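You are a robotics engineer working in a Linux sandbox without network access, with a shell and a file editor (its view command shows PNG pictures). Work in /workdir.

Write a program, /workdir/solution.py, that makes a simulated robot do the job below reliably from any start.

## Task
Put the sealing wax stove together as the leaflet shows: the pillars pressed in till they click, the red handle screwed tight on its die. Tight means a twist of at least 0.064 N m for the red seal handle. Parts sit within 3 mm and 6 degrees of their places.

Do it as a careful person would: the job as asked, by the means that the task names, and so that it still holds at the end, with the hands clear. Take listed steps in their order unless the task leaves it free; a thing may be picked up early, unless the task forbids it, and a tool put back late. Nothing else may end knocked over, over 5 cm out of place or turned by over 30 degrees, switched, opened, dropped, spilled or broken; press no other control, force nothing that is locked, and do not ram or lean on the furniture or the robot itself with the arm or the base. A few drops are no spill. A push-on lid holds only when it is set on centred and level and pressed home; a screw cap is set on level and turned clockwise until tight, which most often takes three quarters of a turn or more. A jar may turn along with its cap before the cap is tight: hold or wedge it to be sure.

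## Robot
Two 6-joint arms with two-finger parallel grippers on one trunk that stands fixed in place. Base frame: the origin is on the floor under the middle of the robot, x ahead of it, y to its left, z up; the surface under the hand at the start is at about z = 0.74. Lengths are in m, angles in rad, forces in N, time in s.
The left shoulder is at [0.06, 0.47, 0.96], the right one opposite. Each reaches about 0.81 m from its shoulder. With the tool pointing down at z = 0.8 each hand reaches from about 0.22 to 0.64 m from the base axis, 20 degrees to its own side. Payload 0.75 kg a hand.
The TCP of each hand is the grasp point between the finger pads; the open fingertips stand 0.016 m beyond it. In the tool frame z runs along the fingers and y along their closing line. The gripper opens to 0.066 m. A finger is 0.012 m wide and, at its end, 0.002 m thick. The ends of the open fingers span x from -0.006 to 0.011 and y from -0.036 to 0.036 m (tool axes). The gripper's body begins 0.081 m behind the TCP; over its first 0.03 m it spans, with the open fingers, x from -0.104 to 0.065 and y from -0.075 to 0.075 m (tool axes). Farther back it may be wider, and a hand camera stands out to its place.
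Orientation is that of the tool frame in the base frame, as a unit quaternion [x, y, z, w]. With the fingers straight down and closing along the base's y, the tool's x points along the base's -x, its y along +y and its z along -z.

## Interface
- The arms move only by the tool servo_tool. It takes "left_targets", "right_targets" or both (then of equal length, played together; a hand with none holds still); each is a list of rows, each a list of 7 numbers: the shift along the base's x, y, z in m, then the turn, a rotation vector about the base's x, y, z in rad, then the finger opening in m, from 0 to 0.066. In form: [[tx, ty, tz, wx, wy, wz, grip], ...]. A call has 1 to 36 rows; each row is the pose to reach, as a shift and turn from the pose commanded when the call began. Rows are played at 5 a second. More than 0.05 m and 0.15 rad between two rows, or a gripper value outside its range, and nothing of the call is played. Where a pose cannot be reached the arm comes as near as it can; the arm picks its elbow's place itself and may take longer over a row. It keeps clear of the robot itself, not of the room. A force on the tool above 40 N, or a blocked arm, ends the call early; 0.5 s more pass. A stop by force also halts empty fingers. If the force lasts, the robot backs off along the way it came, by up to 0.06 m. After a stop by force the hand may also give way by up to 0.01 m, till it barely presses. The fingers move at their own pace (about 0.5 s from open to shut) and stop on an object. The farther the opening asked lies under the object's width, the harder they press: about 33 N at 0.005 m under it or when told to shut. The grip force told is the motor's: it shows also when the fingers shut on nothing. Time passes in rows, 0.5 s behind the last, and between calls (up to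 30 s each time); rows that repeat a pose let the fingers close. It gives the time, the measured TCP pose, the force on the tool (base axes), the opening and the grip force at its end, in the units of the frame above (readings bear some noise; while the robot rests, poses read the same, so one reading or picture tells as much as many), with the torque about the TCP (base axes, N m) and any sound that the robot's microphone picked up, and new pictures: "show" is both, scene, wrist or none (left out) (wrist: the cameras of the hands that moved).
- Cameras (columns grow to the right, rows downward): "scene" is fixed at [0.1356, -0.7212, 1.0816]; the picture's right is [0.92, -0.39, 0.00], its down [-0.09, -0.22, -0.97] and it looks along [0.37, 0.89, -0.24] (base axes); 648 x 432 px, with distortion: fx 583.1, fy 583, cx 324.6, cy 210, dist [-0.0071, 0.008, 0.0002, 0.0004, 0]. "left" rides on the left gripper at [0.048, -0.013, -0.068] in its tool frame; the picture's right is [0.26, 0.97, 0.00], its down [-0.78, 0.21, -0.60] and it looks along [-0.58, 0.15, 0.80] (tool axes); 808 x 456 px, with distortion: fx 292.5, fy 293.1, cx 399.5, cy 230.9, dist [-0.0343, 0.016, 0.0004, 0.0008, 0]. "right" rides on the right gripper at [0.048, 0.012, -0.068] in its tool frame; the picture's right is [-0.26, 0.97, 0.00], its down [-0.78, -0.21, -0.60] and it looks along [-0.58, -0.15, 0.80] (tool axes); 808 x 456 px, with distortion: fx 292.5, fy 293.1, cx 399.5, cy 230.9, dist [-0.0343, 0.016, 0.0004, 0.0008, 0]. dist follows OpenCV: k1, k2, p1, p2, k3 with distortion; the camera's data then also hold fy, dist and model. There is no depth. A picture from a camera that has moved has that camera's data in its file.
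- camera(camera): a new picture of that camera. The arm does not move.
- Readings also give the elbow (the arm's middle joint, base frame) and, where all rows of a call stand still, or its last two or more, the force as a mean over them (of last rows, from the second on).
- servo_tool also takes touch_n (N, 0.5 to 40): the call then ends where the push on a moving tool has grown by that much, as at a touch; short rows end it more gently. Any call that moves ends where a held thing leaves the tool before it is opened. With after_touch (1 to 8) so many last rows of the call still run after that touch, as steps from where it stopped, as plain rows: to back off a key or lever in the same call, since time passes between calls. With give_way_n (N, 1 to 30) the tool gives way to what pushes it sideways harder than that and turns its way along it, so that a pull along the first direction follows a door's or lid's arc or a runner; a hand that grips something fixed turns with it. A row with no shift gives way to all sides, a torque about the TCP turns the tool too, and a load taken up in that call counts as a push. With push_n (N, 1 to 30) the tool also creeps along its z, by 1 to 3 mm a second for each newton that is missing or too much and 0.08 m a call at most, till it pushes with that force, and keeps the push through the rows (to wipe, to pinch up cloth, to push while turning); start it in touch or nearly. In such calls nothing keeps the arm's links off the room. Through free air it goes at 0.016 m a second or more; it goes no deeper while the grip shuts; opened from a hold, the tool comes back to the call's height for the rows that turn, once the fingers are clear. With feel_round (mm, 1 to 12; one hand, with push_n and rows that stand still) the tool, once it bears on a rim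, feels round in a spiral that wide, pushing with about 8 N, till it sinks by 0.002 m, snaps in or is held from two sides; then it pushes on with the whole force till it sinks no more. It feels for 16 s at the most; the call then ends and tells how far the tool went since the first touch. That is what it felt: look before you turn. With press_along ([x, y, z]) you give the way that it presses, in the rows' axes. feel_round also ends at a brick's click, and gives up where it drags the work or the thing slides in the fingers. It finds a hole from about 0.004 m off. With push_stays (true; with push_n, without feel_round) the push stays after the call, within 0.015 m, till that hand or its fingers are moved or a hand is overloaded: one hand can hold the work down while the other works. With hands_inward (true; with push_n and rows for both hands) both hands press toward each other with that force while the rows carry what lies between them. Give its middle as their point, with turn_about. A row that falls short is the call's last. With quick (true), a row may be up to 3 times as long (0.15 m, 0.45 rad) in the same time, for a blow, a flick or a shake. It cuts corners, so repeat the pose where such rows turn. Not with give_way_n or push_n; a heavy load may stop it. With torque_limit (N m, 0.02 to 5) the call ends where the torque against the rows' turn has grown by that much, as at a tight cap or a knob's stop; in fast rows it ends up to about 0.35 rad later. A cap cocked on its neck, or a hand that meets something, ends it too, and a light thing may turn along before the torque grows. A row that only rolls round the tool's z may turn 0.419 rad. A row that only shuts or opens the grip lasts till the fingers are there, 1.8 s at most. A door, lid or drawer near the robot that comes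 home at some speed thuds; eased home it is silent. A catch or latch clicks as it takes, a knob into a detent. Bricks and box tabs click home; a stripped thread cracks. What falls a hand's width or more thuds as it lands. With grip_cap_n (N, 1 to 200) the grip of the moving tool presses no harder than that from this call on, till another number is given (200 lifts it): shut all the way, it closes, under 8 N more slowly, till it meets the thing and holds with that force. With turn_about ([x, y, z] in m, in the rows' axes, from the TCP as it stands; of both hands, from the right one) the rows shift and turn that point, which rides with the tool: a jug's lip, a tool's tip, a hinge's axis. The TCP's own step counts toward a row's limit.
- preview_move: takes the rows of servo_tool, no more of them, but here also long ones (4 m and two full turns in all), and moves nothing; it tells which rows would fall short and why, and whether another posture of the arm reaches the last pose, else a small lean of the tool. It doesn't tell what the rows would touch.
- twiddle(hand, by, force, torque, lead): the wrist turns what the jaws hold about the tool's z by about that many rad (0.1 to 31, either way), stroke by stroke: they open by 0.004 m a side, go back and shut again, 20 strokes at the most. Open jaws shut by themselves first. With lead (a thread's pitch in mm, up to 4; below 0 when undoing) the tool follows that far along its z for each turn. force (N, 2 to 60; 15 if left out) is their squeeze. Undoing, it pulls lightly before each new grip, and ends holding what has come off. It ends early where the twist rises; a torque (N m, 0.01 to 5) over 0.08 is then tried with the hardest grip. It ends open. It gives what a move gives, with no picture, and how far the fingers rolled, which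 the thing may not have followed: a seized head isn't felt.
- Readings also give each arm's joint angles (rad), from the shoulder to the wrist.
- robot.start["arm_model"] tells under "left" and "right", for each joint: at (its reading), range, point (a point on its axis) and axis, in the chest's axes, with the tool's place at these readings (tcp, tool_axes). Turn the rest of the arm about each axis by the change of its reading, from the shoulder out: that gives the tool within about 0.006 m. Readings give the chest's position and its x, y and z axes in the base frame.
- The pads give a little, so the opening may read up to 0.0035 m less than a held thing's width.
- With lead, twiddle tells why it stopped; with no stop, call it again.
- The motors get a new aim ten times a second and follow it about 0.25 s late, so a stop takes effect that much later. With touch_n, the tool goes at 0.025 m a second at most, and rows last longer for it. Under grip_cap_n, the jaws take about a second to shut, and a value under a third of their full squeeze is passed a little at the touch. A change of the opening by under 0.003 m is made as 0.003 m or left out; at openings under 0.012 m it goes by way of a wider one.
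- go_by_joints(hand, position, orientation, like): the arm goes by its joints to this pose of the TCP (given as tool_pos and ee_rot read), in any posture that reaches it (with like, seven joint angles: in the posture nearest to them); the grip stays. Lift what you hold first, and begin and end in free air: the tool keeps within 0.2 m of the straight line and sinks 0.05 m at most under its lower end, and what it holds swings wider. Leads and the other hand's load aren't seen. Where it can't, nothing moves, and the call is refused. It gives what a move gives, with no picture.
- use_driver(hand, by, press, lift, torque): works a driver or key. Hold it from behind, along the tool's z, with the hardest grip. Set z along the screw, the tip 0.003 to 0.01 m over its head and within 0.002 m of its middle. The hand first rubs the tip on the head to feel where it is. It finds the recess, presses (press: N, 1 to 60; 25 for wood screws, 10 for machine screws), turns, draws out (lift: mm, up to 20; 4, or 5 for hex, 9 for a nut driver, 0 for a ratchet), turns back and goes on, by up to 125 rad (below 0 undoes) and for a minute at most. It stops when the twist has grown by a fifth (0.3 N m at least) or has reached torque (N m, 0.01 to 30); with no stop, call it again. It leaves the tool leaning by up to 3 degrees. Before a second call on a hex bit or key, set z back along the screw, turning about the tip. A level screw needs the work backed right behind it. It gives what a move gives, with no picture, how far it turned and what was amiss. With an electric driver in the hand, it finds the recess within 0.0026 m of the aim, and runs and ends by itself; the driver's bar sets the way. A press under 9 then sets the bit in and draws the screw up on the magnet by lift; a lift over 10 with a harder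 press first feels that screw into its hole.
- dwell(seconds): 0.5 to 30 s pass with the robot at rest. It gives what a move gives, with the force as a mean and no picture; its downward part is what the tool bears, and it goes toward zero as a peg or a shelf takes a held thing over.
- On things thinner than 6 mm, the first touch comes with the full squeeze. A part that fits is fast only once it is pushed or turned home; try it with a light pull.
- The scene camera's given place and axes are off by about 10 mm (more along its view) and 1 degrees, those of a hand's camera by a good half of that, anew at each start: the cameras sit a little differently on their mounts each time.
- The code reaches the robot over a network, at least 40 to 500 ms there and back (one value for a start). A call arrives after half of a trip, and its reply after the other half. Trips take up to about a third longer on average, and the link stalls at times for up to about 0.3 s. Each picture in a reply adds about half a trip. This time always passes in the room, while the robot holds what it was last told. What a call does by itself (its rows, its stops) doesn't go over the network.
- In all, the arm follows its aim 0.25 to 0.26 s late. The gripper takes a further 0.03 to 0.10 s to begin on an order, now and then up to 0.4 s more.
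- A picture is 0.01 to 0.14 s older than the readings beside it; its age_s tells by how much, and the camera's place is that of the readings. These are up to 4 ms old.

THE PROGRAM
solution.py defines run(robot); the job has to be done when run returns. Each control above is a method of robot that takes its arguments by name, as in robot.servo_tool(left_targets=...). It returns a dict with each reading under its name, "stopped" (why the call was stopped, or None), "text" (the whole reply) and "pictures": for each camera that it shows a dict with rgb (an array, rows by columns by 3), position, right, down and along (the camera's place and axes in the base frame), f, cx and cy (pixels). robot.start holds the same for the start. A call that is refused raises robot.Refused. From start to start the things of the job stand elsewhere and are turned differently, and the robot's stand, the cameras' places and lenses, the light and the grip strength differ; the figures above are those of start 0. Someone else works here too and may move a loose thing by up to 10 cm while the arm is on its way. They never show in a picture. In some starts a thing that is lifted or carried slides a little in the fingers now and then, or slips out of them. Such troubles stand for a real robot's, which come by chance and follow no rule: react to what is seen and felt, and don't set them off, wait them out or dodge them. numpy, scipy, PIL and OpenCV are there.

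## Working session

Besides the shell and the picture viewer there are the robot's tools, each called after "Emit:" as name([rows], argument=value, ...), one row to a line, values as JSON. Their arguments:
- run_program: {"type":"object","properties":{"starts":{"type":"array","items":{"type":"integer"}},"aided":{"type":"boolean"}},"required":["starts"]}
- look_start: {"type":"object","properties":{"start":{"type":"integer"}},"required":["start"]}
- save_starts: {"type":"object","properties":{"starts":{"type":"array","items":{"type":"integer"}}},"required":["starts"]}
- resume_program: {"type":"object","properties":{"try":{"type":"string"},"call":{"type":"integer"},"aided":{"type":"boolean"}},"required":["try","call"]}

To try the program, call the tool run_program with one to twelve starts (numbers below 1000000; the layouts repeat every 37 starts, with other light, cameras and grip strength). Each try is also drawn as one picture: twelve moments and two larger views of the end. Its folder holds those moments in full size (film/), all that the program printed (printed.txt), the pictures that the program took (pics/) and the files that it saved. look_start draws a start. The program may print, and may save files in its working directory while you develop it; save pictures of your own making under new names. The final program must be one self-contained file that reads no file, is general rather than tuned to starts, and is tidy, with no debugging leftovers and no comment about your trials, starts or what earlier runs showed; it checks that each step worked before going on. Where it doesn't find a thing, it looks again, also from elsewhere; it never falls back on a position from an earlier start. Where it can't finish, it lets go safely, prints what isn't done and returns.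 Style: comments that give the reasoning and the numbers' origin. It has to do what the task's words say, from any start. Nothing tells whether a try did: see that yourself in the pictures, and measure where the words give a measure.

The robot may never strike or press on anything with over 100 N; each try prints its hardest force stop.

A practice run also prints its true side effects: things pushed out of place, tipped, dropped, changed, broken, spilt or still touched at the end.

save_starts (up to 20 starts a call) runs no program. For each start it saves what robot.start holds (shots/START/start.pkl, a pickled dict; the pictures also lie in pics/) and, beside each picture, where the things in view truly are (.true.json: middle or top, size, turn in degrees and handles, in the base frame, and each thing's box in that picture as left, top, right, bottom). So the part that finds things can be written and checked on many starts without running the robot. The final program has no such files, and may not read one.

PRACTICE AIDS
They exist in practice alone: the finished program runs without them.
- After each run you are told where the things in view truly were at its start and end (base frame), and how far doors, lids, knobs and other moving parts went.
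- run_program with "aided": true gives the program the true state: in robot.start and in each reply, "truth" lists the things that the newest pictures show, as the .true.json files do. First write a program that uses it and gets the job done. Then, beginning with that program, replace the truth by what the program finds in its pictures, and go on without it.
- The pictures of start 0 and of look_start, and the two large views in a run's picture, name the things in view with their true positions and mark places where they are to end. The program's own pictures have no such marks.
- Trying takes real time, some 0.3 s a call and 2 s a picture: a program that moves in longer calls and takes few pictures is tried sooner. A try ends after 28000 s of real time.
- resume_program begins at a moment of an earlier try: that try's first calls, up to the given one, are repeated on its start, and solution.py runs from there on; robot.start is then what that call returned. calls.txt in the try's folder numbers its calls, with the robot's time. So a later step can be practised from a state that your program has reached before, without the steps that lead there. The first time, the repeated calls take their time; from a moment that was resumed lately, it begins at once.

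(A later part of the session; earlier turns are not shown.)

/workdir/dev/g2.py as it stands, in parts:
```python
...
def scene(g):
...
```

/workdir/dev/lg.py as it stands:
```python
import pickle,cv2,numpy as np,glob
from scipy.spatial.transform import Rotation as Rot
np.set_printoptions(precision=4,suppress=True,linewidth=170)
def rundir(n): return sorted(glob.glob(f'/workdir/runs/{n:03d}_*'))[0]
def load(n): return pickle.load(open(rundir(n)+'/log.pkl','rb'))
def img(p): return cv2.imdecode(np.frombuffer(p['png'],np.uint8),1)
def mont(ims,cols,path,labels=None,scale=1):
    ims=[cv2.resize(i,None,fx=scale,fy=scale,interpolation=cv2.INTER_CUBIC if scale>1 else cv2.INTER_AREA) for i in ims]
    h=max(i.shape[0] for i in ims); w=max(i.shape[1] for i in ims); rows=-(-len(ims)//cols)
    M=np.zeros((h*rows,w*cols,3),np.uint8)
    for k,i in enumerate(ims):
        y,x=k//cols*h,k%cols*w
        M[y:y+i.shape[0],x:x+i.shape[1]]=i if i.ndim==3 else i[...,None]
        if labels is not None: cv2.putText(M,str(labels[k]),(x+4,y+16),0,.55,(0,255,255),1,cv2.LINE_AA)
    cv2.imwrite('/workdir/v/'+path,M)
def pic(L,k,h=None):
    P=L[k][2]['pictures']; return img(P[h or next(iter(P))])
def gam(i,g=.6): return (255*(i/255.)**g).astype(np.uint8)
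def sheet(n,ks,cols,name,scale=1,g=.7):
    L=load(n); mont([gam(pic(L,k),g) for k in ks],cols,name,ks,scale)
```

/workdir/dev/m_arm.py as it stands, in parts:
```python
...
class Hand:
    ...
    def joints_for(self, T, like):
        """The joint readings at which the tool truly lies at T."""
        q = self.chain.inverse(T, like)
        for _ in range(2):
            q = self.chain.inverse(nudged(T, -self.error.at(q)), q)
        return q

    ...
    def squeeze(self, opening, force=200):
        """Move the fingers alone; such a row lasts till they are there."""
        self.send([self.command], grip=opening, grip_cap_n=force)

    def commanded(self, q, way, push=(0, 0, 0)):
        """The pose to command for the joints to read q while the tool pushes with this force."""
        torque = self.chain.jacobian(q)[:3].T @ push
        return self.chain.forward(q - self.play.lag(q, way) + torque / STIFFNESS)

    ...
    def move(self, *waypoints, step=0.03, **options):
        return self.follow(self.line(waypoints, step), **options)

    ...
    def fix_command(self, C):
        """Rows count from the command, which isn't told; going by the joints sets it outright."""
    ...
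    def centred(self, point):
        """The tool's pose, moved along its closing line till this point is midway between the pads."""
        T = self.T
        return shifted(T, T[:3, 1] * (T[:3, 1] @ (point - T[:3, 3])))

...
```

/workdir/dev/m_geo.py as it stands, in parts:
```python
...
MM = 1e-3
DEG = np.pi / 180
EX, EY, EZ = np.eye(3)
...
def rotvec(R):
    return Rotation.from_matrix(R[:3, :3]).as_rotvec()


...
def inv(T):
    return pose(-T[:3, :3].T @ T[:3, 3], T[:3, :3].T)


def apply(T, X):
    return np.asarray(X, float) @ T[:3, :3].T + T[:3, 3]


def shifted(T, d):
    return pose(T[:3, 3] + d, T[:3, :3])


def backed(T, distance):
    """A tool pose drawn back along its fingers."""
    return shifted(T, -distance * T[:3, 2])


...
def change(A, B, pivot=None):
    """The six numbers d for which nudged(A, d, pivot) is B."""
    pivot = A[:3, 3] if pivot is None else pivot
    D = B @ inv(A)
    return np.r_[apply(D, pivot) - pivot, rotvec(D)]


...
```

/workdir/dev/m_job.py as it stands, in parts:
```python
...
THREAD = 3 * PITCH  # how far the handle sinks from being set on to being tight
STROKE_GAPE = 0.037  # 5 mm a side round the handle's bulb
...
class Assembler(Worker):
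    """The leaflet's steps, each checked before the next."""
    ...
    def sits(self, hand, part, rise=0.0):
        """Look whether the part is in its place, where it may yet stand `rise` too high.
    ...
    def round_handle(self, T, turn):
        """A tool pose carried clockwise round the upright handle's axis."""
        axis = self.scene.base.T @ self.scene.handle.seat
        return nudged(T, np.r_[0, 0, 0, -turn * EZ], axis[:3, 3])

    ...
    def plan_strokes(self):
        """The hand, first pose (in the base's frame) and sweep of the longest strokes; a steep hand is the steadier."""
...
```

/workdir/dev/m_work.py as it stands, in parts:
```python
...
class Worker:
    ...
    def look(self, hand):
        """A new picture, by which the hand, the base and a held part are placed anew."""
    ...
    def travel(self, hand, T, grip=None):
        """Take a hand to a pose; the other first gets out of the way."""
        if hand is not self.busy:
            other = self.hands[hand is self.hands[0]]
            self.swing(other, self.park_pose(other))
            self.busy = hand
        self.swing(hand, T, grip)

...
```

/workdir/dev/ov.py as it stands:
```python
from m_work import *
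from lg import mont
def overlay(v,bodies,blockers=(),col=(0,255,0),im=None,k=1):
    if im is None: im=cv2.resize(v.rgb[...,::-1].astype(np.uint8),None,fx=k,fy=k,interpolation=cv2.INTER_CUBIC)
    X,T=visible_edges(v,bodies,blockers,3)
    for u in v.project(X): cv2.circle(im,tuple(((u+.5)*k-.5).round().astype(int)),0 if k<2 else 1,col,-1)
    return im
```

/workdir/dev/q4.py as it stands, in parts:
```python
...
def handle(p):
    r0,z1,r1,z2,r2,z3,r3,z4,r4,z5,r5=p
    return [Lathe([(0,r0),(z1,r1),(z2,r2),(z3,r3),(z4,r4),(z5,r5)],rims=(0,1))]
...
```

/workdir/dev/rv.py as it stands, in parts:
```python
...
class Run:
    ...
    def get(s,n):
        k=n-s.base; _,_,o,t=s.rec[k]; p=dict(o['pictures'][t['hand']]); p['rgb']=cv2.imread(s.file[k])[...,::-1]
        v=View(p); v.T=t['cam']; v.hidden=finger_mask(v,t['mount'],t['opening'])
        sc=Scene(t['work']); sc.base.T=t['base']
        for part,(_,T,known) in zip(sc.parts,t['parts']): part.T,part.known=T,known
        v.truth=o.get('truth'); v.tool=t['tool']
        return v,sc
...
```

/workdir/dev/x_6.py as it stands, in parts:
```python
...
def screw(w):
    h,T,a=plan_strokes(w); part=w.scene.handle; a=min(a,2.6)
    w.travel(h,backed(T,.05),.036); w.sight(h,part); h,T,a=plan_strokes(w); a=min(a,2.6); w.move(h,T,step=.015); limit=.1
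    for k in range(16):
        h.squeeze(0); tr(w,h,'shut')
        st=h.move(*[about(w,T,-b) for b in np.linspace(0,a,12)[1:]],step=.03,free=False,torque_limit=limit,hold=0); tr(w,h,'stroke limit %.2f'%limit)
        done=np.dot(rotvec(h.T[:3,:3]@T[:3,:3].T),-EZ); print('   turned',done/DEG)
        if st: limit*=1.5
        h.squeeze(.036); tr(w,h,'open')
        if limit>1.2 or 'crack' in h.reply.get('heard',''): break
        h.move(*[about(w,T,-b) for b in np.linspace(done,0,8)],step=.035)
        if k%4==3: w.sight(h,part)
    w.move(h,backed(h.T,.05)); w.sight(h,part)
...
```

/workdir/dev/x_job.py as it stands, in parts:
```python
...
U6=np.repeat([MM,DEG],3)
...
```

```bash
cd /workdir/dev && sed -n 1,127p m_model.py
```

```text
from m_view import *
# ------------------------------------------------------------------ the kit
# The work frame has its origin on the felt under the middle of the walnut base,
# x away from the robot, y to its left, z up.  All sizes are the kit's own, in mm,
# measured from close-up pictures.

BASE_TOP = 18
STOVE = (0, 50)
CORNERS = [(21, -21), (21, 21), (-21, -21), (-21, 21)]
POCKET = (-25, -70)
FORK = (0, -22)
FORK_SEAT = 66.5
RACK_SLOTS = [(-10, 210), (-80, 210), (-10, 270), (-80, 270)]
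HOB_RAILS = (-140, 110)
STAND = (30, -240)
FELT = ((-205, 105), (-315, 355))
TABLE = -7


def fixtures():
    """What is fixed on the project board; the cameras find their place by it."""
    rails = [Box((-175, -105), (110 + y - 3, 110 + y + 3), (0, 12), foot=False) for y in (-11, 11)]
    return [Body("felt", [Box(*FELT, (-0.01, 0), foot=False)]), Body("rails", rails),
            Body("rack", [Box((-105, 15), (185, 295), (0, 11), foot=False)]),
            Body("stand", [Box((10, 50), (-260, -220), (0, 14), foot=False), Mark(*STAND, 14, 9.35)]),
            Body("rest", [Box((-135, -105), (-221.6, -211.8), (0, 10), foot=False)])]


def base_shape():
    """The walnut base with its recesses and the spoon's fork; it lies loose on the felt."""
    sx, sy = STOVE
    solids = [Box((-50, 50), (-100, 100), (0, BASE_TOP), foot=False),
              Mark(sx, sy, BASE_TOP, 19.55), Mark(*POCKET, BASE_TOP, 12.6, square=True),
              Lathe([(BASE_TOP, 4.8), (23, 2.95), (64.4, 2.95)], rims=(0,), at=FORK),
              Box((-9.3, 9.3), (-24.9, -19.1), (64.4, FORK_SEAT))]
    solids += [Box(x, (-24.9, -19.1), (FORK_SEAT, 73), foot=False) for x in ((-9.3, -7.25), (7.25, 9.3))]
    return solids + [Mark(sx + x, sy + y, BASE_TOP, 3.2) for x, y in CORNERS]


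LEAFLET = (297, 210, 63 * DEG)  # an A3 sheet, its half width, and how steeply it stands


def leaflet_shape():
    """The leaflet and its prop; the origin is the middle of the sheet's lower edge."""
    length, half, slope = LEAFLET
    side = [(0, 0), (length * np.cos(slope), length * np.sin(slope)), (193, 0)]
    return [Placed(Box((0, length), (-half, half), (-0.01, 0)), pose(R=rot(-slope * EY))),
            Hull([(x, y, z) for x, z in side for y in (-half, half)])]


def rod(a, b, profile, rims=()):
    """A turned solid whose axis runs from a towards b (mm)."""
    return Placed(Lathe(profile, rims), pose(np.multiply(a, MM), turn_onto(EZ, np.subtract(b, a))))


def shape_of(kind):
    """A part's solids; its origin is the middle of its foot, z up when assembled."""
    if kind == "pillar":
        return [Lathe([(8, 5.9), (52, 5.9)]), Lathe([(0, 2.2), (1.3, 2.95), (8, 2.95)], rims=(0,)),
                Lathe([(52, 2.95), (58.7, 2.95), (60, 2.2)], rims=(2,))]
    if kind == "tea light":
        return [Lathe([(0, 18.9), (20, 19)])]
    if kind == "hob":
        marks = [Mark(x, y, z, r, facing=f) for z, f in ((0, -1), (4.8, 1))
                 for x, y, r in [(0, 0, 13.4)] + [(x, y, 3.7) for x, y in CORNERS]]
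        return [Box((-28, 28), (-28, 28), (0, 4.8))] + marks
    if kind == "die":
        return [Box((-11.9, 11.9), (-11.9, 11.9), (0, 17.6)),
                Lathe([(17.6, 3.8), (24.5, 3.8), (27, 2.9)], rims=(2,))]
    if kind == "handle":
        return [Lathe([(0, 8.5), (12.1, 8.4), (24.6, 7.25), (46.2, 13.5), (61.2, 13.5), (68.2, 6.5)], rims=(0, 1))]
    # The spoon: its cup with a flat lip and the wax in it, and along x the wire and the wooden grip.
    return [Lathe([(0, 9.2), (10.1, 12.6)]), Lathe([(10.1, 16.05), (11.3, 16.05)]), Mark(0, 0, 11.5, 11.85),
            rod((15.6, 0, 10.3), (35, 0, 16.1), [(0, 1.5), (20.2, 1.5)]),
            rod((0, 0, 16.1), (1, 0, 16.1), [(35, 1.5), (39.7, 1.5)]),
            rod((0, 0, 16.1), (1, 0, 16.1), [(39.7, 3.85), (44.5, 5.95), (104, 5.95), (105.6, 5.1)], rims=(0,))]


# ----------------------------------------------------------------- the hand
# Tool frame, mm.  A finger is a wedge whose end is 9.7 wide about x = 2.6.
# Its cross-sections are: z, the span of x, and the span of y from its inner face.

PAD_X = 2.6 * MM
FINGER = [(16, (-2.2, 7.5), (0, 2.3)), (-20, (-15.1, 14.9), (3.4, 17.5)), (-38, (-21.5, 19), (5.2, 24.5)),
          (-46, (-24.5, 26), (6, 26)), (-54, (-27, 29), (7, 27.5)), (-70, (-20, 21), (8, 28))]
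FINGER_LINES = [((7.47, -0.17, 16), (-2.17, -0.17, 16), 0.15, 0.85, 8),
                ((-2.17, -0.17, 16), (-18.66, 4.37, -30), 0.04, 1.0, 50),
                ((7.47, 2.27, 16), (14.85, 17.48, -20), 0.06, 0.9, 50)]


def on_finger(points, side, opening):
    """Points of one finger (mm, from its inner face) in the tool frame (m)."""
    return (np.array(points, float) * MM + opening / 2 * EY) * (1, side, 1)


# The rest of the hand, as cross-sections (z, span of x, span of y): the fingers'
# rail, the hand camera, a second camera's housing opposite it, and the wrist.
HOUSINGS = [[(-70, (-40, 30), (-75, 75)), (-115, (-40, 30), (-75, 75))],
            [(-70, (35, 60), (-28, 28)), (-82, (30, 65), (-28, 28)), (-111, (30, 65), (-28, 28))],
            [(-92, (-98, -62), (-28, 28)), (-120, (-112, -40), (-28, 28)), (-142, (-100, -35), (-28, 28))],
            [(-115, (-35, 35), (-45, 45)), (-230, (-35, 35), (-35, 35))]]


# The deck that the arms stand on, in the robot's frame, with 12 mm to spare.
DECK = ((-300, 207), (-700, 700), (600, 849))


def skin(sections, step):
    """Points about `step` apart on a solid lofted through these cross-sections."""
    def between_ends(a, b):
        return np.linspace(a, b, 2 + int(np.abs(np.subtract(b, a)).max() / step))

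    rows = np.array([(z, *xs, *ys) for z, xs, ys in sections], float)
    points = []
    for k, (z, x0, x1, y0, y1) in enumerate(np.vstack([between_ends(a, b) for a, b in zip(rows, rows[1:])])):
        points += [(x, y, z) for x in between_ends(x0, x1) for y in between_ends(y0, y1)
                   if k == 0 or x in (x0, x1) or y in (y0, y1)]
    return np.array(points)


FINGER_SKIN = np.vstack([skin(FINGER[:2], 4), skin(FINGER[1:], 9)])
HOUSING_SKIN = np.vstack([skin(sections, 12) for sections in HOUSINGS]) * MM
HAND_CORNERS = np.array([(x, y, z) for z, xs, ys in sum(HOUSINGS, []) for x in xs for y in ys]) * MM


def hand_skin(opening):
    return np.vstack([on_finger(FINGER_SKIN, side, opening) for side in (-1, 1)] + [HOUSING_SKIN])
```

```bash
cd /workdir/dev && cat > z5.py <<'EOF'
from rv import *
import sys,re
for d in sorted(sum((glob.glob('/workdir/runs/'+a) for a in sys.argv[1:]),[])):
    R=Run(d.split('/')[-1]); L=open(d+'/log.txt').read().split('\n'); part=None; seq=None; last=None
    def flush():
        if seq and len(seq)>1:
            H0=seq[0][0]; P=apply(H0,np.array([52,0,16.1])*MM)/MM; lean=np.arctan2(H0[0,2],-H0[2,2])/DEG
            print(d[-11:],seq[0][2][0],'pinch x%.1f y%.1f z%.1f'%tuple(P),'lean %3.0f'%lean,'dir %+d'%np.sign(H0[0,0]),'side %3.0f |'%(np.arcsin(H0[1,2])/DEG),' '.join('g%.1f r%.0f s%.0f z%.1f;'%(g/MM,rotvec(inv(H0)@H)[0]/DEG,rotvec(inv(H0)@H)[1]/DEG,apply(H,np.array([52,0,16.1])*MM)[2]/MM) for H,g,_ in seq[1:3]))
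    for l in L:
        if 'STEP' in l: flush(); seq=None; part='spoon' in l
        if not part or not l: continue
        n=int(l.split()[0]); t=R.rec[n][3]
        if 'tool' not in t: continue
        H=inv(t['tool'])@[p for p in t['parts'] if p[0]=='spoon'][0][1]
        if 'sight spoon' in l: flush(); seq=[(H,t['opening'],t['hand'])]
        elif ' held ' in l and '!!' not in l and seq: seq.append((H,t['opening'],t['hand']))
    flush()
EOF
python z5.py '017_*' '018_*' '019_*'
```

```text
017_start22 r pinch x2.5 y1.2 z11.0 lean -30 dir +1 side  -5 | g10.5 r-3 s0 z11.1; g10.5 r-3 s-0 z11.2;
017_start26 r pinch x3.7 y-0.9 z11.3 lean  -5 dir -1 side  11 | g9.9 r-4 s1 z11.3; g9.9 r-6 s1 z11.2;
017_start26 l pinch x3.0 y1.2 z12.0 lean -25 dir -1 side  -6 | g10.3 r4 s-0 z12.0; g10.3 r3 s-0 z12.5;
017_start33 r pinch x2.2 y-0.8 z11.2 lean -35 dir -1 side -10 | g10.4 r-1 s0 z11.6; g10.4 r-1 s0 z11.7;
017_start33 l pinch x3.3 y-0.0 z12.0 lean -45 dir -1 side   5 | g10.6 r4 s0 z12.1; g10.6 r4 s0 z12.0;
/017_start4 l pinch x1.7 y-0.7 z12.4 lean -40 dir -1 side   5 | g10.4 r-3 s0 z12.5; g10.4 r-4 s0 z12.5;
/018_start0 r pinch x1.7 y-0.7 z11.7 lean -30 dir -1 side   0 | g10.5 r-6 s0 z11.8; g10.5 r-6 s0 z11.8;
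/018_start0 l pinch x2.2 y1.1 z12.2 lean -20 dir -1 side  -5 | g10.3 r3 s-0 z11.5; g10.3 r1 s-0 z11.9;
/018_start1 r pinch x1.4 y1.5 z12.0 lean -10 dir +1 side  -0 | g10.5 r-6 s-0 z11.8; g10.5 r-8 s-0 z11.6;
/018_start1 l pinch x1.6 y0.1 z11.4 lean -50 dir -1 side  10 | g10.2 r-1 s-0 z11.4; g10.2 r-1 s-0 z11.4;
018_start11 r pinch x1.8 y0.1 z11.7 lean   5 dir +1 side -15 | g10.5 r6 s0 z12.9; g10.5 r8 s1 z13.5;
018_start11 l pinch x1.5 y1.3 z12.6 lean -20 dir -1 side  -0 | g10.5 r3 s0 z12.5; g10.5 r4 s-0 z12.6;
018_start17 r pinch x2.2 y-0.1 z11.0 lean -15 dir -1 side   0 | g10.6 r-0 s0 z11.3; g10.6 r1 s-0 z11.2;
018_start17 l pinch x3.2 y1.5 z12.9 lean -35 dir -1 side   5 | g10.6 r5 s0 z13.1; g10.6 r7 s0 z13.1;
018_start18 l pinch x1.9 y-1.1 z12.4 lean -35 dir -1 side   5 | g10.2 r-4 s1 z12.9; g10.2 r-5 s0 z12.6;
018_start19 r pinch x1.7 y0.2 z12.0 lean -20 dir -1 side   0 | g10.5 r1 s-0 z12.1; g10.5 r2 s-0 z12.1;
018_start19 l pinch x1.7 y1.1 z12.5 lean -20 dir -1 side  -0 | g10.1 r6 s-6 z13.7; g9.7 r11 s-10 z13.9;
018_start31 l pinch x1.7 y-1.0 z12.8 lean -45 dir -1 side  15 | g9.9 r-9 s0 z13.9; g9.9 r-9 s0 z13.6;
/018_start8 r pinch x4.7 y-1.1 z15.3 lean -45 dir +1 side  -5 | g10.6 r-2 s1 z16.3; g10.6 r-3 s0 z15.8;
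019_start10 r pinch x2.7 y-0.1 z11.0 lean -35 dir +1 side  -5 | g10.4 r-0 s-0 z11.4; g10.4 r-1 s-0 z11.2;
019_start12 l pinch x1.9 y1.3 z12.2 lean -40 dir -1 side   5 | g10.5 r6 s0 z12.3; g10.5 r7 s0 z12.3;
019_start13 r pinch x2.1 y0.6 z10.0 lean -35 dir +1 side  -5 | g10.4 r-3 s0 z10.7; g10.4 r-4 s1 z10.5;
019_start15 r pinch x2.5 y-2.1 z13.1 lean -40 dir +1 side   0 | g10.5 r9 s0 z13.1; g10.2 r14 s0 z13.5;
019_start15 l pinch x2.8 y-0.2 z12.3 lean -25 dir -1 side   5 | g10.2 r-4 s-1 z12.4;
019_start15 l pinch x2.8 y-1.8 z13.3 lean -20 dir -1 side  35 | g10.5 r-10 s-1 z13.5; g10.5 r-10 s-1 z13.5;
019_start15 l pinch x2.8 y-1.7 z11.5 lean -20 dir -1 side   9 | g9.9 r-10 s-2 z11.2; g9.9 r-12 s-1 z11.1;
019_start19 r pinch x2.8 y1.2 z13.0 lean -15 dir -1 side  -1 | g9.7 r22 s1 z13.1; g9.7 r20 s0 z13.2;
019_start19 l pinch x4.2 y1.2 z12.8 lean -15 dir -1 side  -0 | g10.5 r6 s0 z12.7;
019_start19 l pinch x2.3 y0.1 z12.5 lean -25 dir -1 side  -5 | g10.5 r0 s-0 z12.6; g9.7 r17 s-7 z16.1;
019_start19 l pinch x2.1 y-1.0 z11.4 lean -20 dir -1 side  -1 | g10.5 r-7 s0 z11.5; g10.5 r-7 s0 z11.4;
019_start24 r pinch x2.1 y-0.4 z14.0 lean -35 dir +1 side  -0 | g10.4 r0 s0 z14.3; g10.4 r5 s-0 z14.0;
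/019_start3 r pinch x2.4 y0.8 z12.0 lean   0 dir +1 side  -0 | g10.6 r-6 s0 z12.4; g10.6 r-6 s0 z12.7;
/019_start3 l pinch x3.3 y-1.7 z12.9 lean -25 dir -1 side   0 | g10.2 r-9 s0 z13.1; g10.2 r-9 s-0 z12.9;
/019_start6 r pinch x3.0 y0.3 z13.1 lean -20 dir -1 side  -0 | g10.6 r4 s0 z13.5; g10.6 r2 s-0 z13.5;
/019_start6 l pinch x1.8 y-1.9 z12.0 lean -30 dir -1 side   0 | g10.3 r-9 s-0 z12.0; g10.3 r-9 s-0 z11.9;
/019_start7 r pinch x3.1 y-0.9 z12.3 lean -45 dir +1 side -11 | g10.3 r1 s-0 z12.6; g10.3 r1 s0 z12.6;
/019_start9 r pinch x2.0 y-1.1 z15.1 lean -20 dir +1 side -15 | g10.1 r-2 s-0 z16.7; g10.1 r-3 s0 z15.1;
```

```bash
cd /workdir/dev && cat > z6.py <<'EOF'
from rv import *
import sys
for name in sys.argv[1:]:
    R=Run(name); ns=[int(l.split()[0]) for l in open(R.d+'/log.txt') if 'TWIST' in l]; print(name)
    for n in ns[-int(os.environ.get('N',30))::int(os.environ.get('S',2))]:
        _,k,o,_=R.rec[n]; h='left' if 'left_targets' in k else 'right'; o0=R.rec[n-1][2]; o2=R.rec[n+1][2]
        Rm=Rotation.from_quat(o[h+'_ee_rot']).as_matrix(); t=np.array(o[h+'_torque'])
        print(n,'g %.1f %.1f'%(o0[h+'_grip_width']/MM,o[h+'_grip_width']/MM),'ff',o0[h+'_finger_force'],o[h+'_finger_force'],'tz',o0[h+'_torque'][2],t[2],o2[h+'_torque'][2],'roll %.2f'%(-t@Rm[:,2]),'F',o[h+'_contact_force'],'rows',len(k[h+'_targets']))
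EOF
python z6.py 019_start15 019_start3
```

```text
019_start15Traceback (most recent call last):
  File "/workdir/dev/z6.py", line 8, in <module>
    print(n,'g %.1f %.1f'%(o0[h+'_grip_width']/MM,o[h+'_grip_width']/MM),'ff',o0[h+'_finger_force'],o[h+'_finger_force'],'tz',o0[h+'_torque'][2],t[2],o2[h+'_torque'][2],'roll %.2f'%(-t@Rm[:,2]),'F',o[h+'_contact_force'],'rows',len(k[h+'_targets']))
                           ~~^^^^^^^^^^^^^^^^^
KeyError: 'right_grip_width'
```

```bash
cd /workdir/dev && sed -i 's/o0=R.rec\[n-1\]\[2\]/o0=R.rec[n-1][2]; o0=o0 if "time" in o0 and h+"_grip_width" in o0 else o/' z6.py && python z6.py 019_start15 019_start3
```

```text
019_start15
321 g 25.8 25.8 ff 33.1 33.1 tz 0.23 0.23 0.27 roll 0.08 F [10.0, 7.2, -4.9] rows 6
336 g 27.0 27.0 ff 13.7 14.1 tz -0.11 0.1 -0.02 roll -0.01 F [-10.2, -14.6, 2.7] rows 20
348 g 26.7 26.7 ff 13.8 13.8 tz -0.01 0.14 -0.03 roll 0.02 F [-10.8, -15.2, 1.0] rows 20
360 g 26.4 26.1 ff 15.2 15.3 tz -0.01 0.08 -0.05 roll -0.05 F [-10.3, -14.5, 0.0] rows 20
372 g 26.7 26.4 ff 15.9 14.8 tz -0.12 0.09 -0.03 roll -0.00 F [-9.9, -15.5, 1.2] rows 20
384 g 26.7 26.4 ff 15.3 15.0 tz 0.1 0.18 0.03 roll 0.03 F [-11.5, -16.0, 0.7] rows 20
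396 g 26.4 26.4 ff 19.4 19.0 tz 0.11 0.17 -0.04 roll 0.02 F [-10.4, -14.0, 0.6] rows 20
408 g 26.7 26.4 ff 17.8 17.2 tz 0.07 0.12 0.11 roll -0.00 F [-10.8, -15.0, 0.9] rows 20
420 g 26.7 26.4 ff 18.1 16.9 tz 0.04 0.13 -0.03 roll 0.00 F [-11.6, -16.0, 0.0] rows 20
432 g 26.7 26.4 ff 18.0 17.3 tz -0.1 0.17 0.0 roll 0.03 F [-12.1, -15.7, 0.1] rows 20
444 g 26.7 26.4 ff 18.2 17.4 tz 0.02 0.13 0.11 roll 0.01 F [-10.6, -15.5, 0.6] rows 20
465 g 26.7 26.1 ff 13.3 15.3 tz -0.1 -0.04 -0.05 roll 0.10 F [2.1, 2.9, 4.6] rows 21
477 g 26.7 26.4 ff 16.0 14.5 tz 0.17 0.21 -0.06 roll 0.09 F [-11.9, -17.3, 0.3] rows 21
019_start3
252 g 26.2 26.2 ff 14.6 14.8 tz -0.1 0.11 -0.09 roll -0.03 F [-12.2, -16.3, 2.3] rows 22
264 g 26.6 26.2 ff 14.0 14.4 tz 0.07 0.1 0.1 roll 0.01 F [-11.9, -15.4, 1.1] rows 22
276 g 26.2 26.2 ff 14.5 14.6 tz -0.08 0.07 0.05 roll -0.05 F [-12.0, -16.7, 1.6] rows 22
288 g 26.6 26.2 ff 13.9 14.0 tz -0.08 0.04 -0.08 roll -0.01 F [-12.3, -17.4, 2.3] rows 22
300 g 26.2 26.2 ff 14.1 14.3 tz 0.08 0.37 0.03 roll 0.27 F [-12.3, -16.4, 0.0] rows 22
```

```bash
cd /workdir/dev && ls ../runs/019_start15/ck_*; cat > x_tw.py <<'EOF'
from x_job import *
RESUME='/workdir/runs/019_start15/ck_%03d.pkl'%CK
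def tw_test(w):
    r=w.robot; handle=w.scene.handle; scene=w.scene
    hand,first,sweep=w.plan_strokes()
    ready=lambda: shifted(scene.base.T@first,0.01*EZ)
    w.travel(hand,backed(ready(),0.04),STROKE_GAPE); w.look(hand); w.move(hand,ready(),step=0.015)
    for grip,lim,ang,dt in TESTS:
        w.sits(hand,handle,THREAD)
        w.move(hand,scene.base.T@first,step=0.005); hand.squeeze(0,grip)
        T=hand.centred((scene.base.T@handle.seat)[:3,3]); T0=hand.T
        arc=[w.round_handle(T,a) for a in np.arange(dt,ang*DEG,dt)]
        st=hand.move(*arc,settle=False,push=-EZ,**({'torque_limit':lim} if lim else {}))
        o=hand.reply; roll=hand.read[:3,2]@o[hand.name+'_torque']/hand.T[2,2]; went=-change(T0,hand.T)[5]
        print('grip',grip,'lim',lim,'dt',dt,'went %.0f'%(went/DEG),'tz',o[hand.name+'_torque'][2],'roll %.2f'%roll,'ff',o[hand.name+'_finger_force'],(st or '')[:110],(change(scene.work,scene.base.T)/U6)[[0,1,5]])
        hand.squeeze(STROKE_GAPE)
        w.move(hand,w.round_handle(ready(),went),*w.arc(ready(),went,0))
        if not hand.in_step: hand.fix_command(hand.commanded(hand.joints_for(ready(),hand.q),np.zeros(6)))
Assembler.assemble=tw_test
Assembler.finish=lambda w: None
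EOF
python - <<'EOF'
import glob
ck=sorted(int(f[-7:-4]) for f in glob.glob('/workdir/runs/019_start15/ck_*'))[-1]
s=open('/workdir/dev/x_tw.py').read().replace("RESUME='/workdir/runs/019_start15/ck_%03d.pkl'%CK","RESUME='/workdir/runs/019_start15/ck_%03d.pkl'\nTESTS=[(16,0,125,.11),(16,0,60,.11),(16,0,30,.11),(16,0,30,.03),(16,.03,125,.11),(16,.06,125,.11),(16,.1,125,.11),(16,.15,125,.11),(16,.06,60,.04),(16,.1,60,.04),(8,.03,125,.11),(8,.06,125,.11),(4,.03,125,.11),(33,.1,30,.04),(33,.15,30,.04)]"%ck)
open('/workdir/dev/x_tw.py','w').write(s); print(ck)
EOF
cat build.py; python build.py x_tw
```

```text
../runs/019_start15/ck_042.pkl
../runs/019_start15/ck_061.pkl
../runs/019_start15/ck_088.pkl
../runs/019_start15/ck_114.pkl
../runs/019_start15/ck_140.pkl
../runs/019_start15/ck_168.pkl
../runs/019_start15/ck_186.pkl
../runs/019_start15/ck_207.pkl
../runs/019_start15/ck_224.pkl
../runs/019_start15/ck_250.pkl
../runs/019_start15/ck_269.pkl
../runs/019_start15/ck_288.pkl
../runs/019_start15/ck_458.pkl
458
import sys,re
seen=[]
def add(m):
    if m in seen: return ''
    seen.append(m); out=''; body=[]
    for l in open('/workdir/dev/'+m+'.py').read().split('\n'):
        g=re.match(r'from ([mx]_\w+) import \*',l)
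        if g: out+=add(g.group(1))
        else: body.append(l)
    return out+('\n\n' if out else '')+'\n'.join(body).strip('\n')+'\n'
open('/workdir/solution.py','w').write(add(sys.argv[1]))
print(seen)
['x_tw', 'x_job', 'm_job', 'm_work', 'm_scene', 'm_plan', 'm_find', 'm_arm', 'm_kin', 'm_fit', 'm_model', 'm_view', 'm_geo']
```

```bash
cd /workdir; ls; ls dev; wc -l dev/m_*.py dev/x_*.py; ls runs | tail -20
```

```text
dev
lay.py
pics
runs
shots
solution.py
start0
v
T4.pkl
T4b.pkl
b1.py
build.py
e1.py
e2.py
e3.py
e4.py
e5.py
ed.py
ed1.py
f1.py
f2.py
g1.py
g2.py
g3.py
g4.py
k1.py
kin0.py
lg.py
lo.sh
m_arm.py
m_find.py
m_fit.py
m_geo.py
m_job.py
m_kin.py
m_model.py
m_plan.py
m_scene.py
m_view.py
m_work.py
o1.py
o2.py
o3.py
o4.py
o5.py
o6.py
old_work.txt
ov.py
p1.py
p2.py
p3.py
p4.py
p5.py
p6.py
pr.py
q1.py
q2.py
q3.py
q4.py
q5.py
q6.py
r_a.pkl
r_b.pkl
rv.py
s0.py
s1.py
s2.py
s3.py
s4.py
s5.py
s6.py
s7.py
s8.py
survey.pkl
t1.py
t2.py
x1.py
x2.py
x_10.py
x_3.py
x_4.py
x_5.py
x_6.py
x_7.py
x_8.py
x_9.py
x_base.py
x_common.py
x_job.py
x_run.py
x_tw.py
z1.py
z2.py
z3.py
z4.py
z5.py
z6.py
   216 dev/m_arm.py
    79 dev/m_find.py
   195 dev/m_fit.py
   310 dev/m_geo.py
   287 dev/m_job.py
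   159 dev/m_kin.py
   127 dev/m_model.py
   182 dev/m_plan.py
   232 dev/m_scene.py
    80 dev/m_view.py
   395 dev/m_work.py
    17 dev/x_10.py
    44 dev/x_3.py
    52 dev/x_4.py
    43 dev/x_5.py
    51 dev/x_6.py
    20 dev/x_7.py
    28 dev/x_8.py
    11 dev/x_9.py
    74 dev/x_base.py
    45 dev/x_common.py
   114 dev/x_job.py
   118 dev/x_run.py
    21 dev/x_tw.py
  2900 total
018_start0
018_start1
018_start11
018_start17
018_start18
018_start19
018_start31
018_start8
019_start10
019_start12
019_start13
019_start15
019_start19
019_start24
019_start27
019_start3
019_start34
019_start6
019_start7
019_start9
```

```bash
cd /workdir/dev; cat x_tw.py; cat x_job.py; cat build.py
```

```text
from x_job import *
RESUME='/workdir/runs/019_start15/ck_458.pkl'
TESTS=[(16,0,125,.11),(16,0,60,.11),(16,0,30,.11),(16,0,30,.03),(16,.03,125,.11),(16,.06,125,.11),(16,.1,125,.11),(16,.15,125,.11),(16,.06,60,.04),(16,.1,60,.04),(8,.03,125,.11),(8,.06,125,.11),(4,.03,125,.11),(33,.1,30,.04),(33,.15,30,.04)]
def tw_test(w):
    r=w.robot; handle=w.scene.handle; scene=w.scene
    hand,first,sweep=w.plan_strokes()
    ready=lambda: shifted(scene.base.T@first,0.01*EZ)
    w.travel(hand,backed(ready(),0.04),STROKE_GAPE); w.look(hand); w.move(hand,ready(),step=0.015)
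    for grip,lim,ang,dt in TESTS:
        w.sits(hand,handle,THREAD)
        w.move(hand,scene.base.T@first,step=0.005); hand.squeeze(0,grip)
        T=hand.centred((scene.base.T@handle.seat)[:3,3]); T0=hand.T
        arc=[w.round_handle(T,a) for a in np.arange(dt,ang*DEG,dt)]
        st=hand.move(*arc,settle=False,push=-EZ,**({'torque_limit':lim} if lim else {}))
        o=hand.reply; roll=hand.read[:3,2]@o[hand.name+'_torque']/hand.T[2,2]; went=-change(T0,hand.T)[5]
        print('grip',grip,'lim',lim,'dt',dt,'went %.0f'%(went/DEG),'tz',o[hand.name+'_torque'][2],'roll %.2f'%roll,'ff',o[hand.name+'_finger_force'],(st or '')[:110],(change(scene.work,scene.base.T)/U6)[[0,1,5]])
        hand.squeeze(STROKE_GAPE)
        w.move(hand,w.round_handle(ready(),went),*w.arc(ready(),went,0))
        if not hand.in_step: hand.fix_command(hand.commanded(hand.joints_for(ready(),hand.q),np.zeros(6)))
Assembler.assemble=tw_test
Assembler.finish=lambda w: None
from m_job import *
import pickle, time, sys, types, os, traceback, builtins
U6=np.repeat([MM,DEG],3)
np.set_printoptions(precision=1,suppress=True,linewidth=190)
RESUME=None
class Log:
    def __init__(s, robot):
        s.r=robot; s.rec=[]; s.Refused=robot.Refused; s.start=robot.start; s.base=0; s.f=open('log.txt','w',buffering=1)
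        s.rec.append(('start',{},s.pack(robot.start),{})); s.truth={}; s.things=[]; s.t=0; s.note(robot.start)
    def say(s,*a): builtins.print(s.n,*a,file=s.f)
    def note(s,o):
        s.last=o; s.t=o.get('time',s.t)
        if o.get('truth'):
            s.things=o['truth']
            for t in o['truth']: s.truth[t['name']]=t
    def pack(s,o):
        o=dict(o)
        if 'pictures' in o: o['pictures']={c:{k:v for k,v in p.items() if k!='rgb'} for c,p in o['pictures'].items()}
        for c in ('left','right','scene'): o.pop(c,None)
        return o
    def tag(s,**k): s.rec[-1][3].update(k)
    @property
    def n(s): return len(s.rec)-1+s.base
    def __getattr__(s,n):
        if n.startswith('__'): raise AttributeError(n)
        f=getattr(s.r,n)
        def g(**k):
            try: o=f(**k)
            except s.Refused as e: s.say('   !! refused',n,str(e)[:200]); raise
            s.rec.append((n,k,s.pack(o),{})); s.note(o)
            if o.get('heard') or o.get('stopped') or 'out of reach' in o.get('text',''): s.say('   !!',o.get('heard'),o.get('stopped'),'OUT OF REACH'*('out of reach' in o.get('text','')))
            return o
        return g
    def save(s): pickle.dump((s.base,s.rec),open('log.pkl','wb'))
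def register():
    m=types.ModuleType('sol'); m.__dict__.update(globals()); sys.modules['sol']=m; mod=Body.__module__
    for v in list(globals().values()):
        if isinstance(v,type) and v.__module__==mod: v.__module__='sol'
def checkpoint(w):
    r=w.robot; v=w.view; w.robot=w.view=None
    for h in w.hands: h.robot=None; h.reply=r.pack(h.reply)
    pickle.dump((w,r.n),open('ck_%03d.pkl'%r.n,'wb')); w.robot=r; w.view=v
    for h in w.hands: h.robot=r
def W_(w,p): return apply(inv(w.scene.work),p)/MM
def spy(r):
    say=r.say; S={}
    def wrap_(cls,name):
        def deco(f):
            old=getattr(cls,name); setattr(cls,name,lambda *a,**k:f(old,*a,**k))
        return deco
    def fs(f): return '%d/%.2f'%(f.count,f.share)
    def TW(p): return (np.array(p)-np.array(r.truth['wax project board']['centre'])*[1,1,0]-[.05,-.02,.747])/MM
    def near(w,part):
        c=[t for t in r.things if part.name.split()[0] in t['name']]
        if not c: return ''
        t=min(c,key=lambda t:norm(TW(t['centre'])-W_(w,part.middle))); return 'true %s t%s y%s'%(TW(t['centre']).round(),t['tilt'],t['yaw'])
    def parts(w): return [(p.name,p.T,p.known) for p in w.scene.parts]
    @wrap_(Worker,'look')
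    def _(old,w,h):
        T=h.T; hold=h.hold; v=old(w,h); S['w']=w
        r.tag(cam=v.T,tool=h.T,hand=h.name,mount=h.mount,opening=h.opening,base=w.scene.base.T,work=w.scene.work,parts=parts(w))
        say('look',fs(v.fit),'inn',change(T,h.T)/U6,'base',fs(v.base_fit),(change(w.scene.work,w.scene.base.T)/U6)[[0,1,2,5]])
        if h.held: m=w.scene.miss(h.held); say('   held',fs(v.held_fit),'slid',change(hold,h.hold,PINCH)/U6,'miss',m[0]/MM,'%.1f'%(m[1]/DEG),near(w,h.held))
        return v
    @wrap_(Worker,'sight')
    def _(old,w,h,p):
        T=p.T; ok=old(w,h,p); r.tag(parts=parts(w)); m=w.scene.miss(p)
        say('   sight',p.name,ok,fs(w.view.part_fit),'moved',change(T,p.T,p.middle)/U6,'at',W_(w,apply(p.T,(p.kind.points.min(0)+p.kind.points.max(0))/2)).round(),'t%.0f'%(angle(p.T[:3,2],EZ)/DEG),*(('miss',m[0]/MM,'%.1f'%(m[1]/DEG)) if norm(m[0])<.02 else ()),near(w,p)); return ok
    def rep(h,tag,q):
        want=nudged(h.chain.forward(q),h.error.at(q))
        say(tag,h.name[0],'t%.0f'%r.t,'off',change(want,h.T)/U6,'F',h.reply[h.name+'_contact_force'],'g%.1f'%(h.opening/MM),'q',h.q)
    @wrap_(Hand,'follow')
    def _(old,h,path,*a,**k): st=old(h,path,*a,**k); rep(h,'move',path[-1]); return st
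    @wrap_(Hand,'squeeze')
    def _(old,h,*a,**k): q=h.q; old(h,*a,**k); rep(h,'grip',q)
    @wrap_(Scene,'scan')
    def _(old,sc,v):
        t=time.time(); h=old(sc,v); say('scan %.1fs'%(time.time()-t),'; '.join('%s %.2f %s%s d%.2f %s'%(n,q,'' if wh else 'cut ','OK' if k else '',norm(p-v.eye),(apply(inv(sc.work),p)/MM).round()) for n,q,wh,k,p in v.matches if q>.8)); return h
    @wrap_(Worker,'plan')
    def _(old,w,p):
        pl,d=old(w,p); P=p.T@pl.turn@pl.grasp; say('PLAN',p.name,pl.hand.name,'%.1f'%pl.cost,'direct' if d else 'aside','lean %.0f side %.0f spare %.0f'%(angle(pl.grasp[:3,2],-EZ)/DEG,np.arcsin(P[2,1])/DEG,(pl.gape-pl.width)/MM/2)); return pl,d
    @wrap_(Assembler,'plan_strokes')
    def _(old,w): h,T,a=old(w); say('STROKES',h.name,'%.0f lean %.0f'%(a/DEG,angle(T[:3,2],-EZ)/DEG)); return h,T,a
    @wrap_(Assembler,'stroke')
    def _(old,w,h,a): t=old(w,h,a); say('TWIST %.2f'%t,near(w,w.scene.handle)); return t
    @wrap_(Worker,'way_is_free')
    def _(old,w,h,stops):
        ok=old(w,h,stops); S['n']=0 if ok else S.get('n',0)+1
        if S['n']>=16: say('   !! NO FREE WAY'); S['n']=0
        return ok
    for name in ('place','fit_pillar','fit_handle'):
        @wrap_(Assembler,name)
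        def _(old,w,p):
            checkpoint(w); say('--- STEP',p.name,'t',r.t)
            try: old(w,p)
            except Trouble as e: say('TROUBLE',e); raise
    for name in ('recover','inspect','finish'):
        @wrap_(Assembler,name)
        def _(old,w,*a,name=name):
            say('---',name)
            try: old(w,*a)
            except Trouble as e: say('TROUBLE in',name,e); raise
final_run=run
def run(robot):
    register(); r=Log(robot); spy(r); t0=time.time()
    try:
        if RESUME:
            w,r.base=pickle.load(open(RESUME,'rb')); w.robot=r; K=kinds()
            for h in w.hands: h.robot=r
            for p in w.scene.parts: p.kind=K[p.name]
            w.assemble(); w.finish(); print([p.name for p in w.scene.parts if not p.seated])
        else: final_run(r)
    except Exception: traceback.print_exc(file=sys.stdout)
    finally: r.save(); r.say('END real %.0f'%(time.time()-t0))
import sys,re
seen=[]
def add(m):
    if m in seen: return ''
    seen.append(m); out=''; body=[]
    for l in open('/workdir/dev/'+m+'.py').read().split('\n'):
        g=re.match(r'from ([mx]_\w+) import \*',l)
        if g: out+=add(g.group(1))
        else: body.append(l)
    return out+('\n\n' if out else '')+'\n'.join(body).strip('\n')+'\n'
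open('/workdir/solution.py','w').write(add(sys.argv[1]))
print(seen)
```

Emit:
resume_program(try="019_start15", call=458, aided=true)

```text
start 15: the program ran to its end; ended at 929 s after 103 calls; force stops 0; side effects: none; picture: runs/020_start15/film.png
truly, at the start (base frame, m): tea light middle [0.32, 0.031, 0.757], turned 145.0 degrees; copper hob plate middle [0.365, 0.14, 0.761], turned -90.0 degrees; wax melting spoon middle [0.314, -0.165, 0.75], turned -34.0 degrees; square brass seal die middle [0.442, -0.175, 0.76], turned 32.0 degrees; brass pillar middle [0.425, 0.24, 0.78], turned 90.0 degrees; brass pillar middle [0.425, 0.3, 0.78], turned 90.0 degrees; brass pillar middle [0.495, 0.24, 0.78], turned 90.0 degrees; brass pillar middle [0.495, 0.3, 0.78], turned 90.0 degrees; red seal handle middle [0.63, -0.228, 0.755], turned 26.0 degrees; walnut stove base middle [0.505, 0.03, 0.784], turned -90.0 degrees; wax project board middle [0.455, 0.05, 0.75], turned -90.0 degrees; wax stove leaflet middle [0.743, 0.082, 0.873], turned -91.0 degrees
truly, at the end (base frame, m): tea light middle [0.501, 0.083, 0.765], turned 162.0 degrees; copper hob plate middle [0.501, 0.083, 0.812], turned -90.0 degrees; wax melting spoon middle [0.502, 0.039, 0.814], turned -90.0 degrees; square brass seal die middle [0.477, -0.037, 0.768], turned -3.0 degrees; brass pillar middle [0.522, 0.104, 0.787], turned 78.0 degrees; brass pillar middle [0.48, 0.104, 0.787], turned 83.0 degrees; brass pillar middle [0.523, 0.062, 0.787], turned 74.0 degrees; brass pillar middle [0.481, 0.062, 0.787], turned 92.0 degrees; red seal handle middle [0.477, -0.037, 0.807], turned -63.0 degrees; walnut stove base middle [0.502, 0.033, 0.784], turned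 -90.0 degrees; wax project board middle [0.455, 0.05, 0.75], turned -90.0 degrees; wax stove leaflet middle [0.743, 0.082, 0.873], turned -91.0 degrees
grip 16 lim 0 dt 0.11 went 119 tz 0.15 roll 0.11 ff 16.6  [-3.2  2.7  0.4]
grip 16 lim 0 dt 0.11 went 56 tz 0.16 roll 0.08 ff 14.6  [-3.3  2.8  0.4]
grip 16 lim 0 dt 0.11 went 24 tz 0.25 roll 0.12 ff 14.2  [-3.2  2.6  0.3]
grip 16 lim 0 dt 0.03 went 28 tz 0.22 roll 0.09 ff 16.6  [-3.3  2.9  0.3]
grip 16 lim 0.03 dt 0.11 went 3 tz -0.09 roll 0.02 ff 14.1 stopped in row 3 (right hand): the torque grew by the amount asked; the commanded pose is now the measured one [-3.3  2.9  0.3]
grip 16 lim 0.06 dt 0.11 went 12 tz -0.07 roll 0.05 ff 16.1 stopped in row 3 (right hand): the torque grew by the amount asked; the commanded pose is now the measured one [-3.4  2.8  0.3]
grip 16 lim 0.1 dt 0.11 went 119 tz 0.26 roll 0.14 ff 16.7  [-3.3  2.8  0.3]
grip 16 lim 0.15 dt 0.11 went 44 tz -0.07 roll 0.04 ff 14.0 stopped in row 9 (right hand): the torque grew by the amount asked; the commanded pose is now the measured one [-3.3  2.7  0.2]
grip 16 lim 0.06 dt 0.04 went 11 tz -0.09 roll 0.06 ff 15.3 stopped in row 7 (right hand): the torque grew by the amount asked; the commanded pose is now the measured one [-3.5  2.6  0.2]
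grip 16 lim 0.1 dt 0.04 went 7 tz -0.1 roll 0.06 ff 14.3 stopped in row 4 (right hand): the torque grew by the amount asked; the commanded pose is now the measured one [-3.3  2.7  0.2]
grip 8 lim 0.03 dt 0.11 went 40 tz -0.06 roll 0.07 ff 4.9 stopped in row 9 (right hand): the torque grew by the amount asked; the commanded pose is now the measured one [-3.4  2.7  0.2]
grip 8 lim 0.06 dt 0.11 went 13 tz -0.03 roll 0.10 ff 9.2 stopped in row 3 (right hand): the torque grew by the amount asked; the commanded pose is now the measured one [-3.5  2.4  0.1]
grip 4 lim 0.03 dt 0.11 went 42 tz -0.06 roll 0.02 ff 4.6 stopped in row 9 (right hand): the torque grew by the amount asked; the commanded pose is now the measured one [-3.4  3.1  0.2]
grip 33 lim 0.1 dt 0.04 went 10 tz -0.12 roll 0.03 ff 32.7 stopped in row 6 (right hand): the torque grew by the amount asked; the commanded pose is now the measured one [-3.5  2.6  0.2]
grip 33 lim 0.15 dt 0.04 went 7 tz -0.11 roll 0.01 ff 33.4 stopped in row 5 (right hand): the torque grew by the amount asked; the commanded pose is now the measured one [-3.3  2.6  0.1]
['handle']
```

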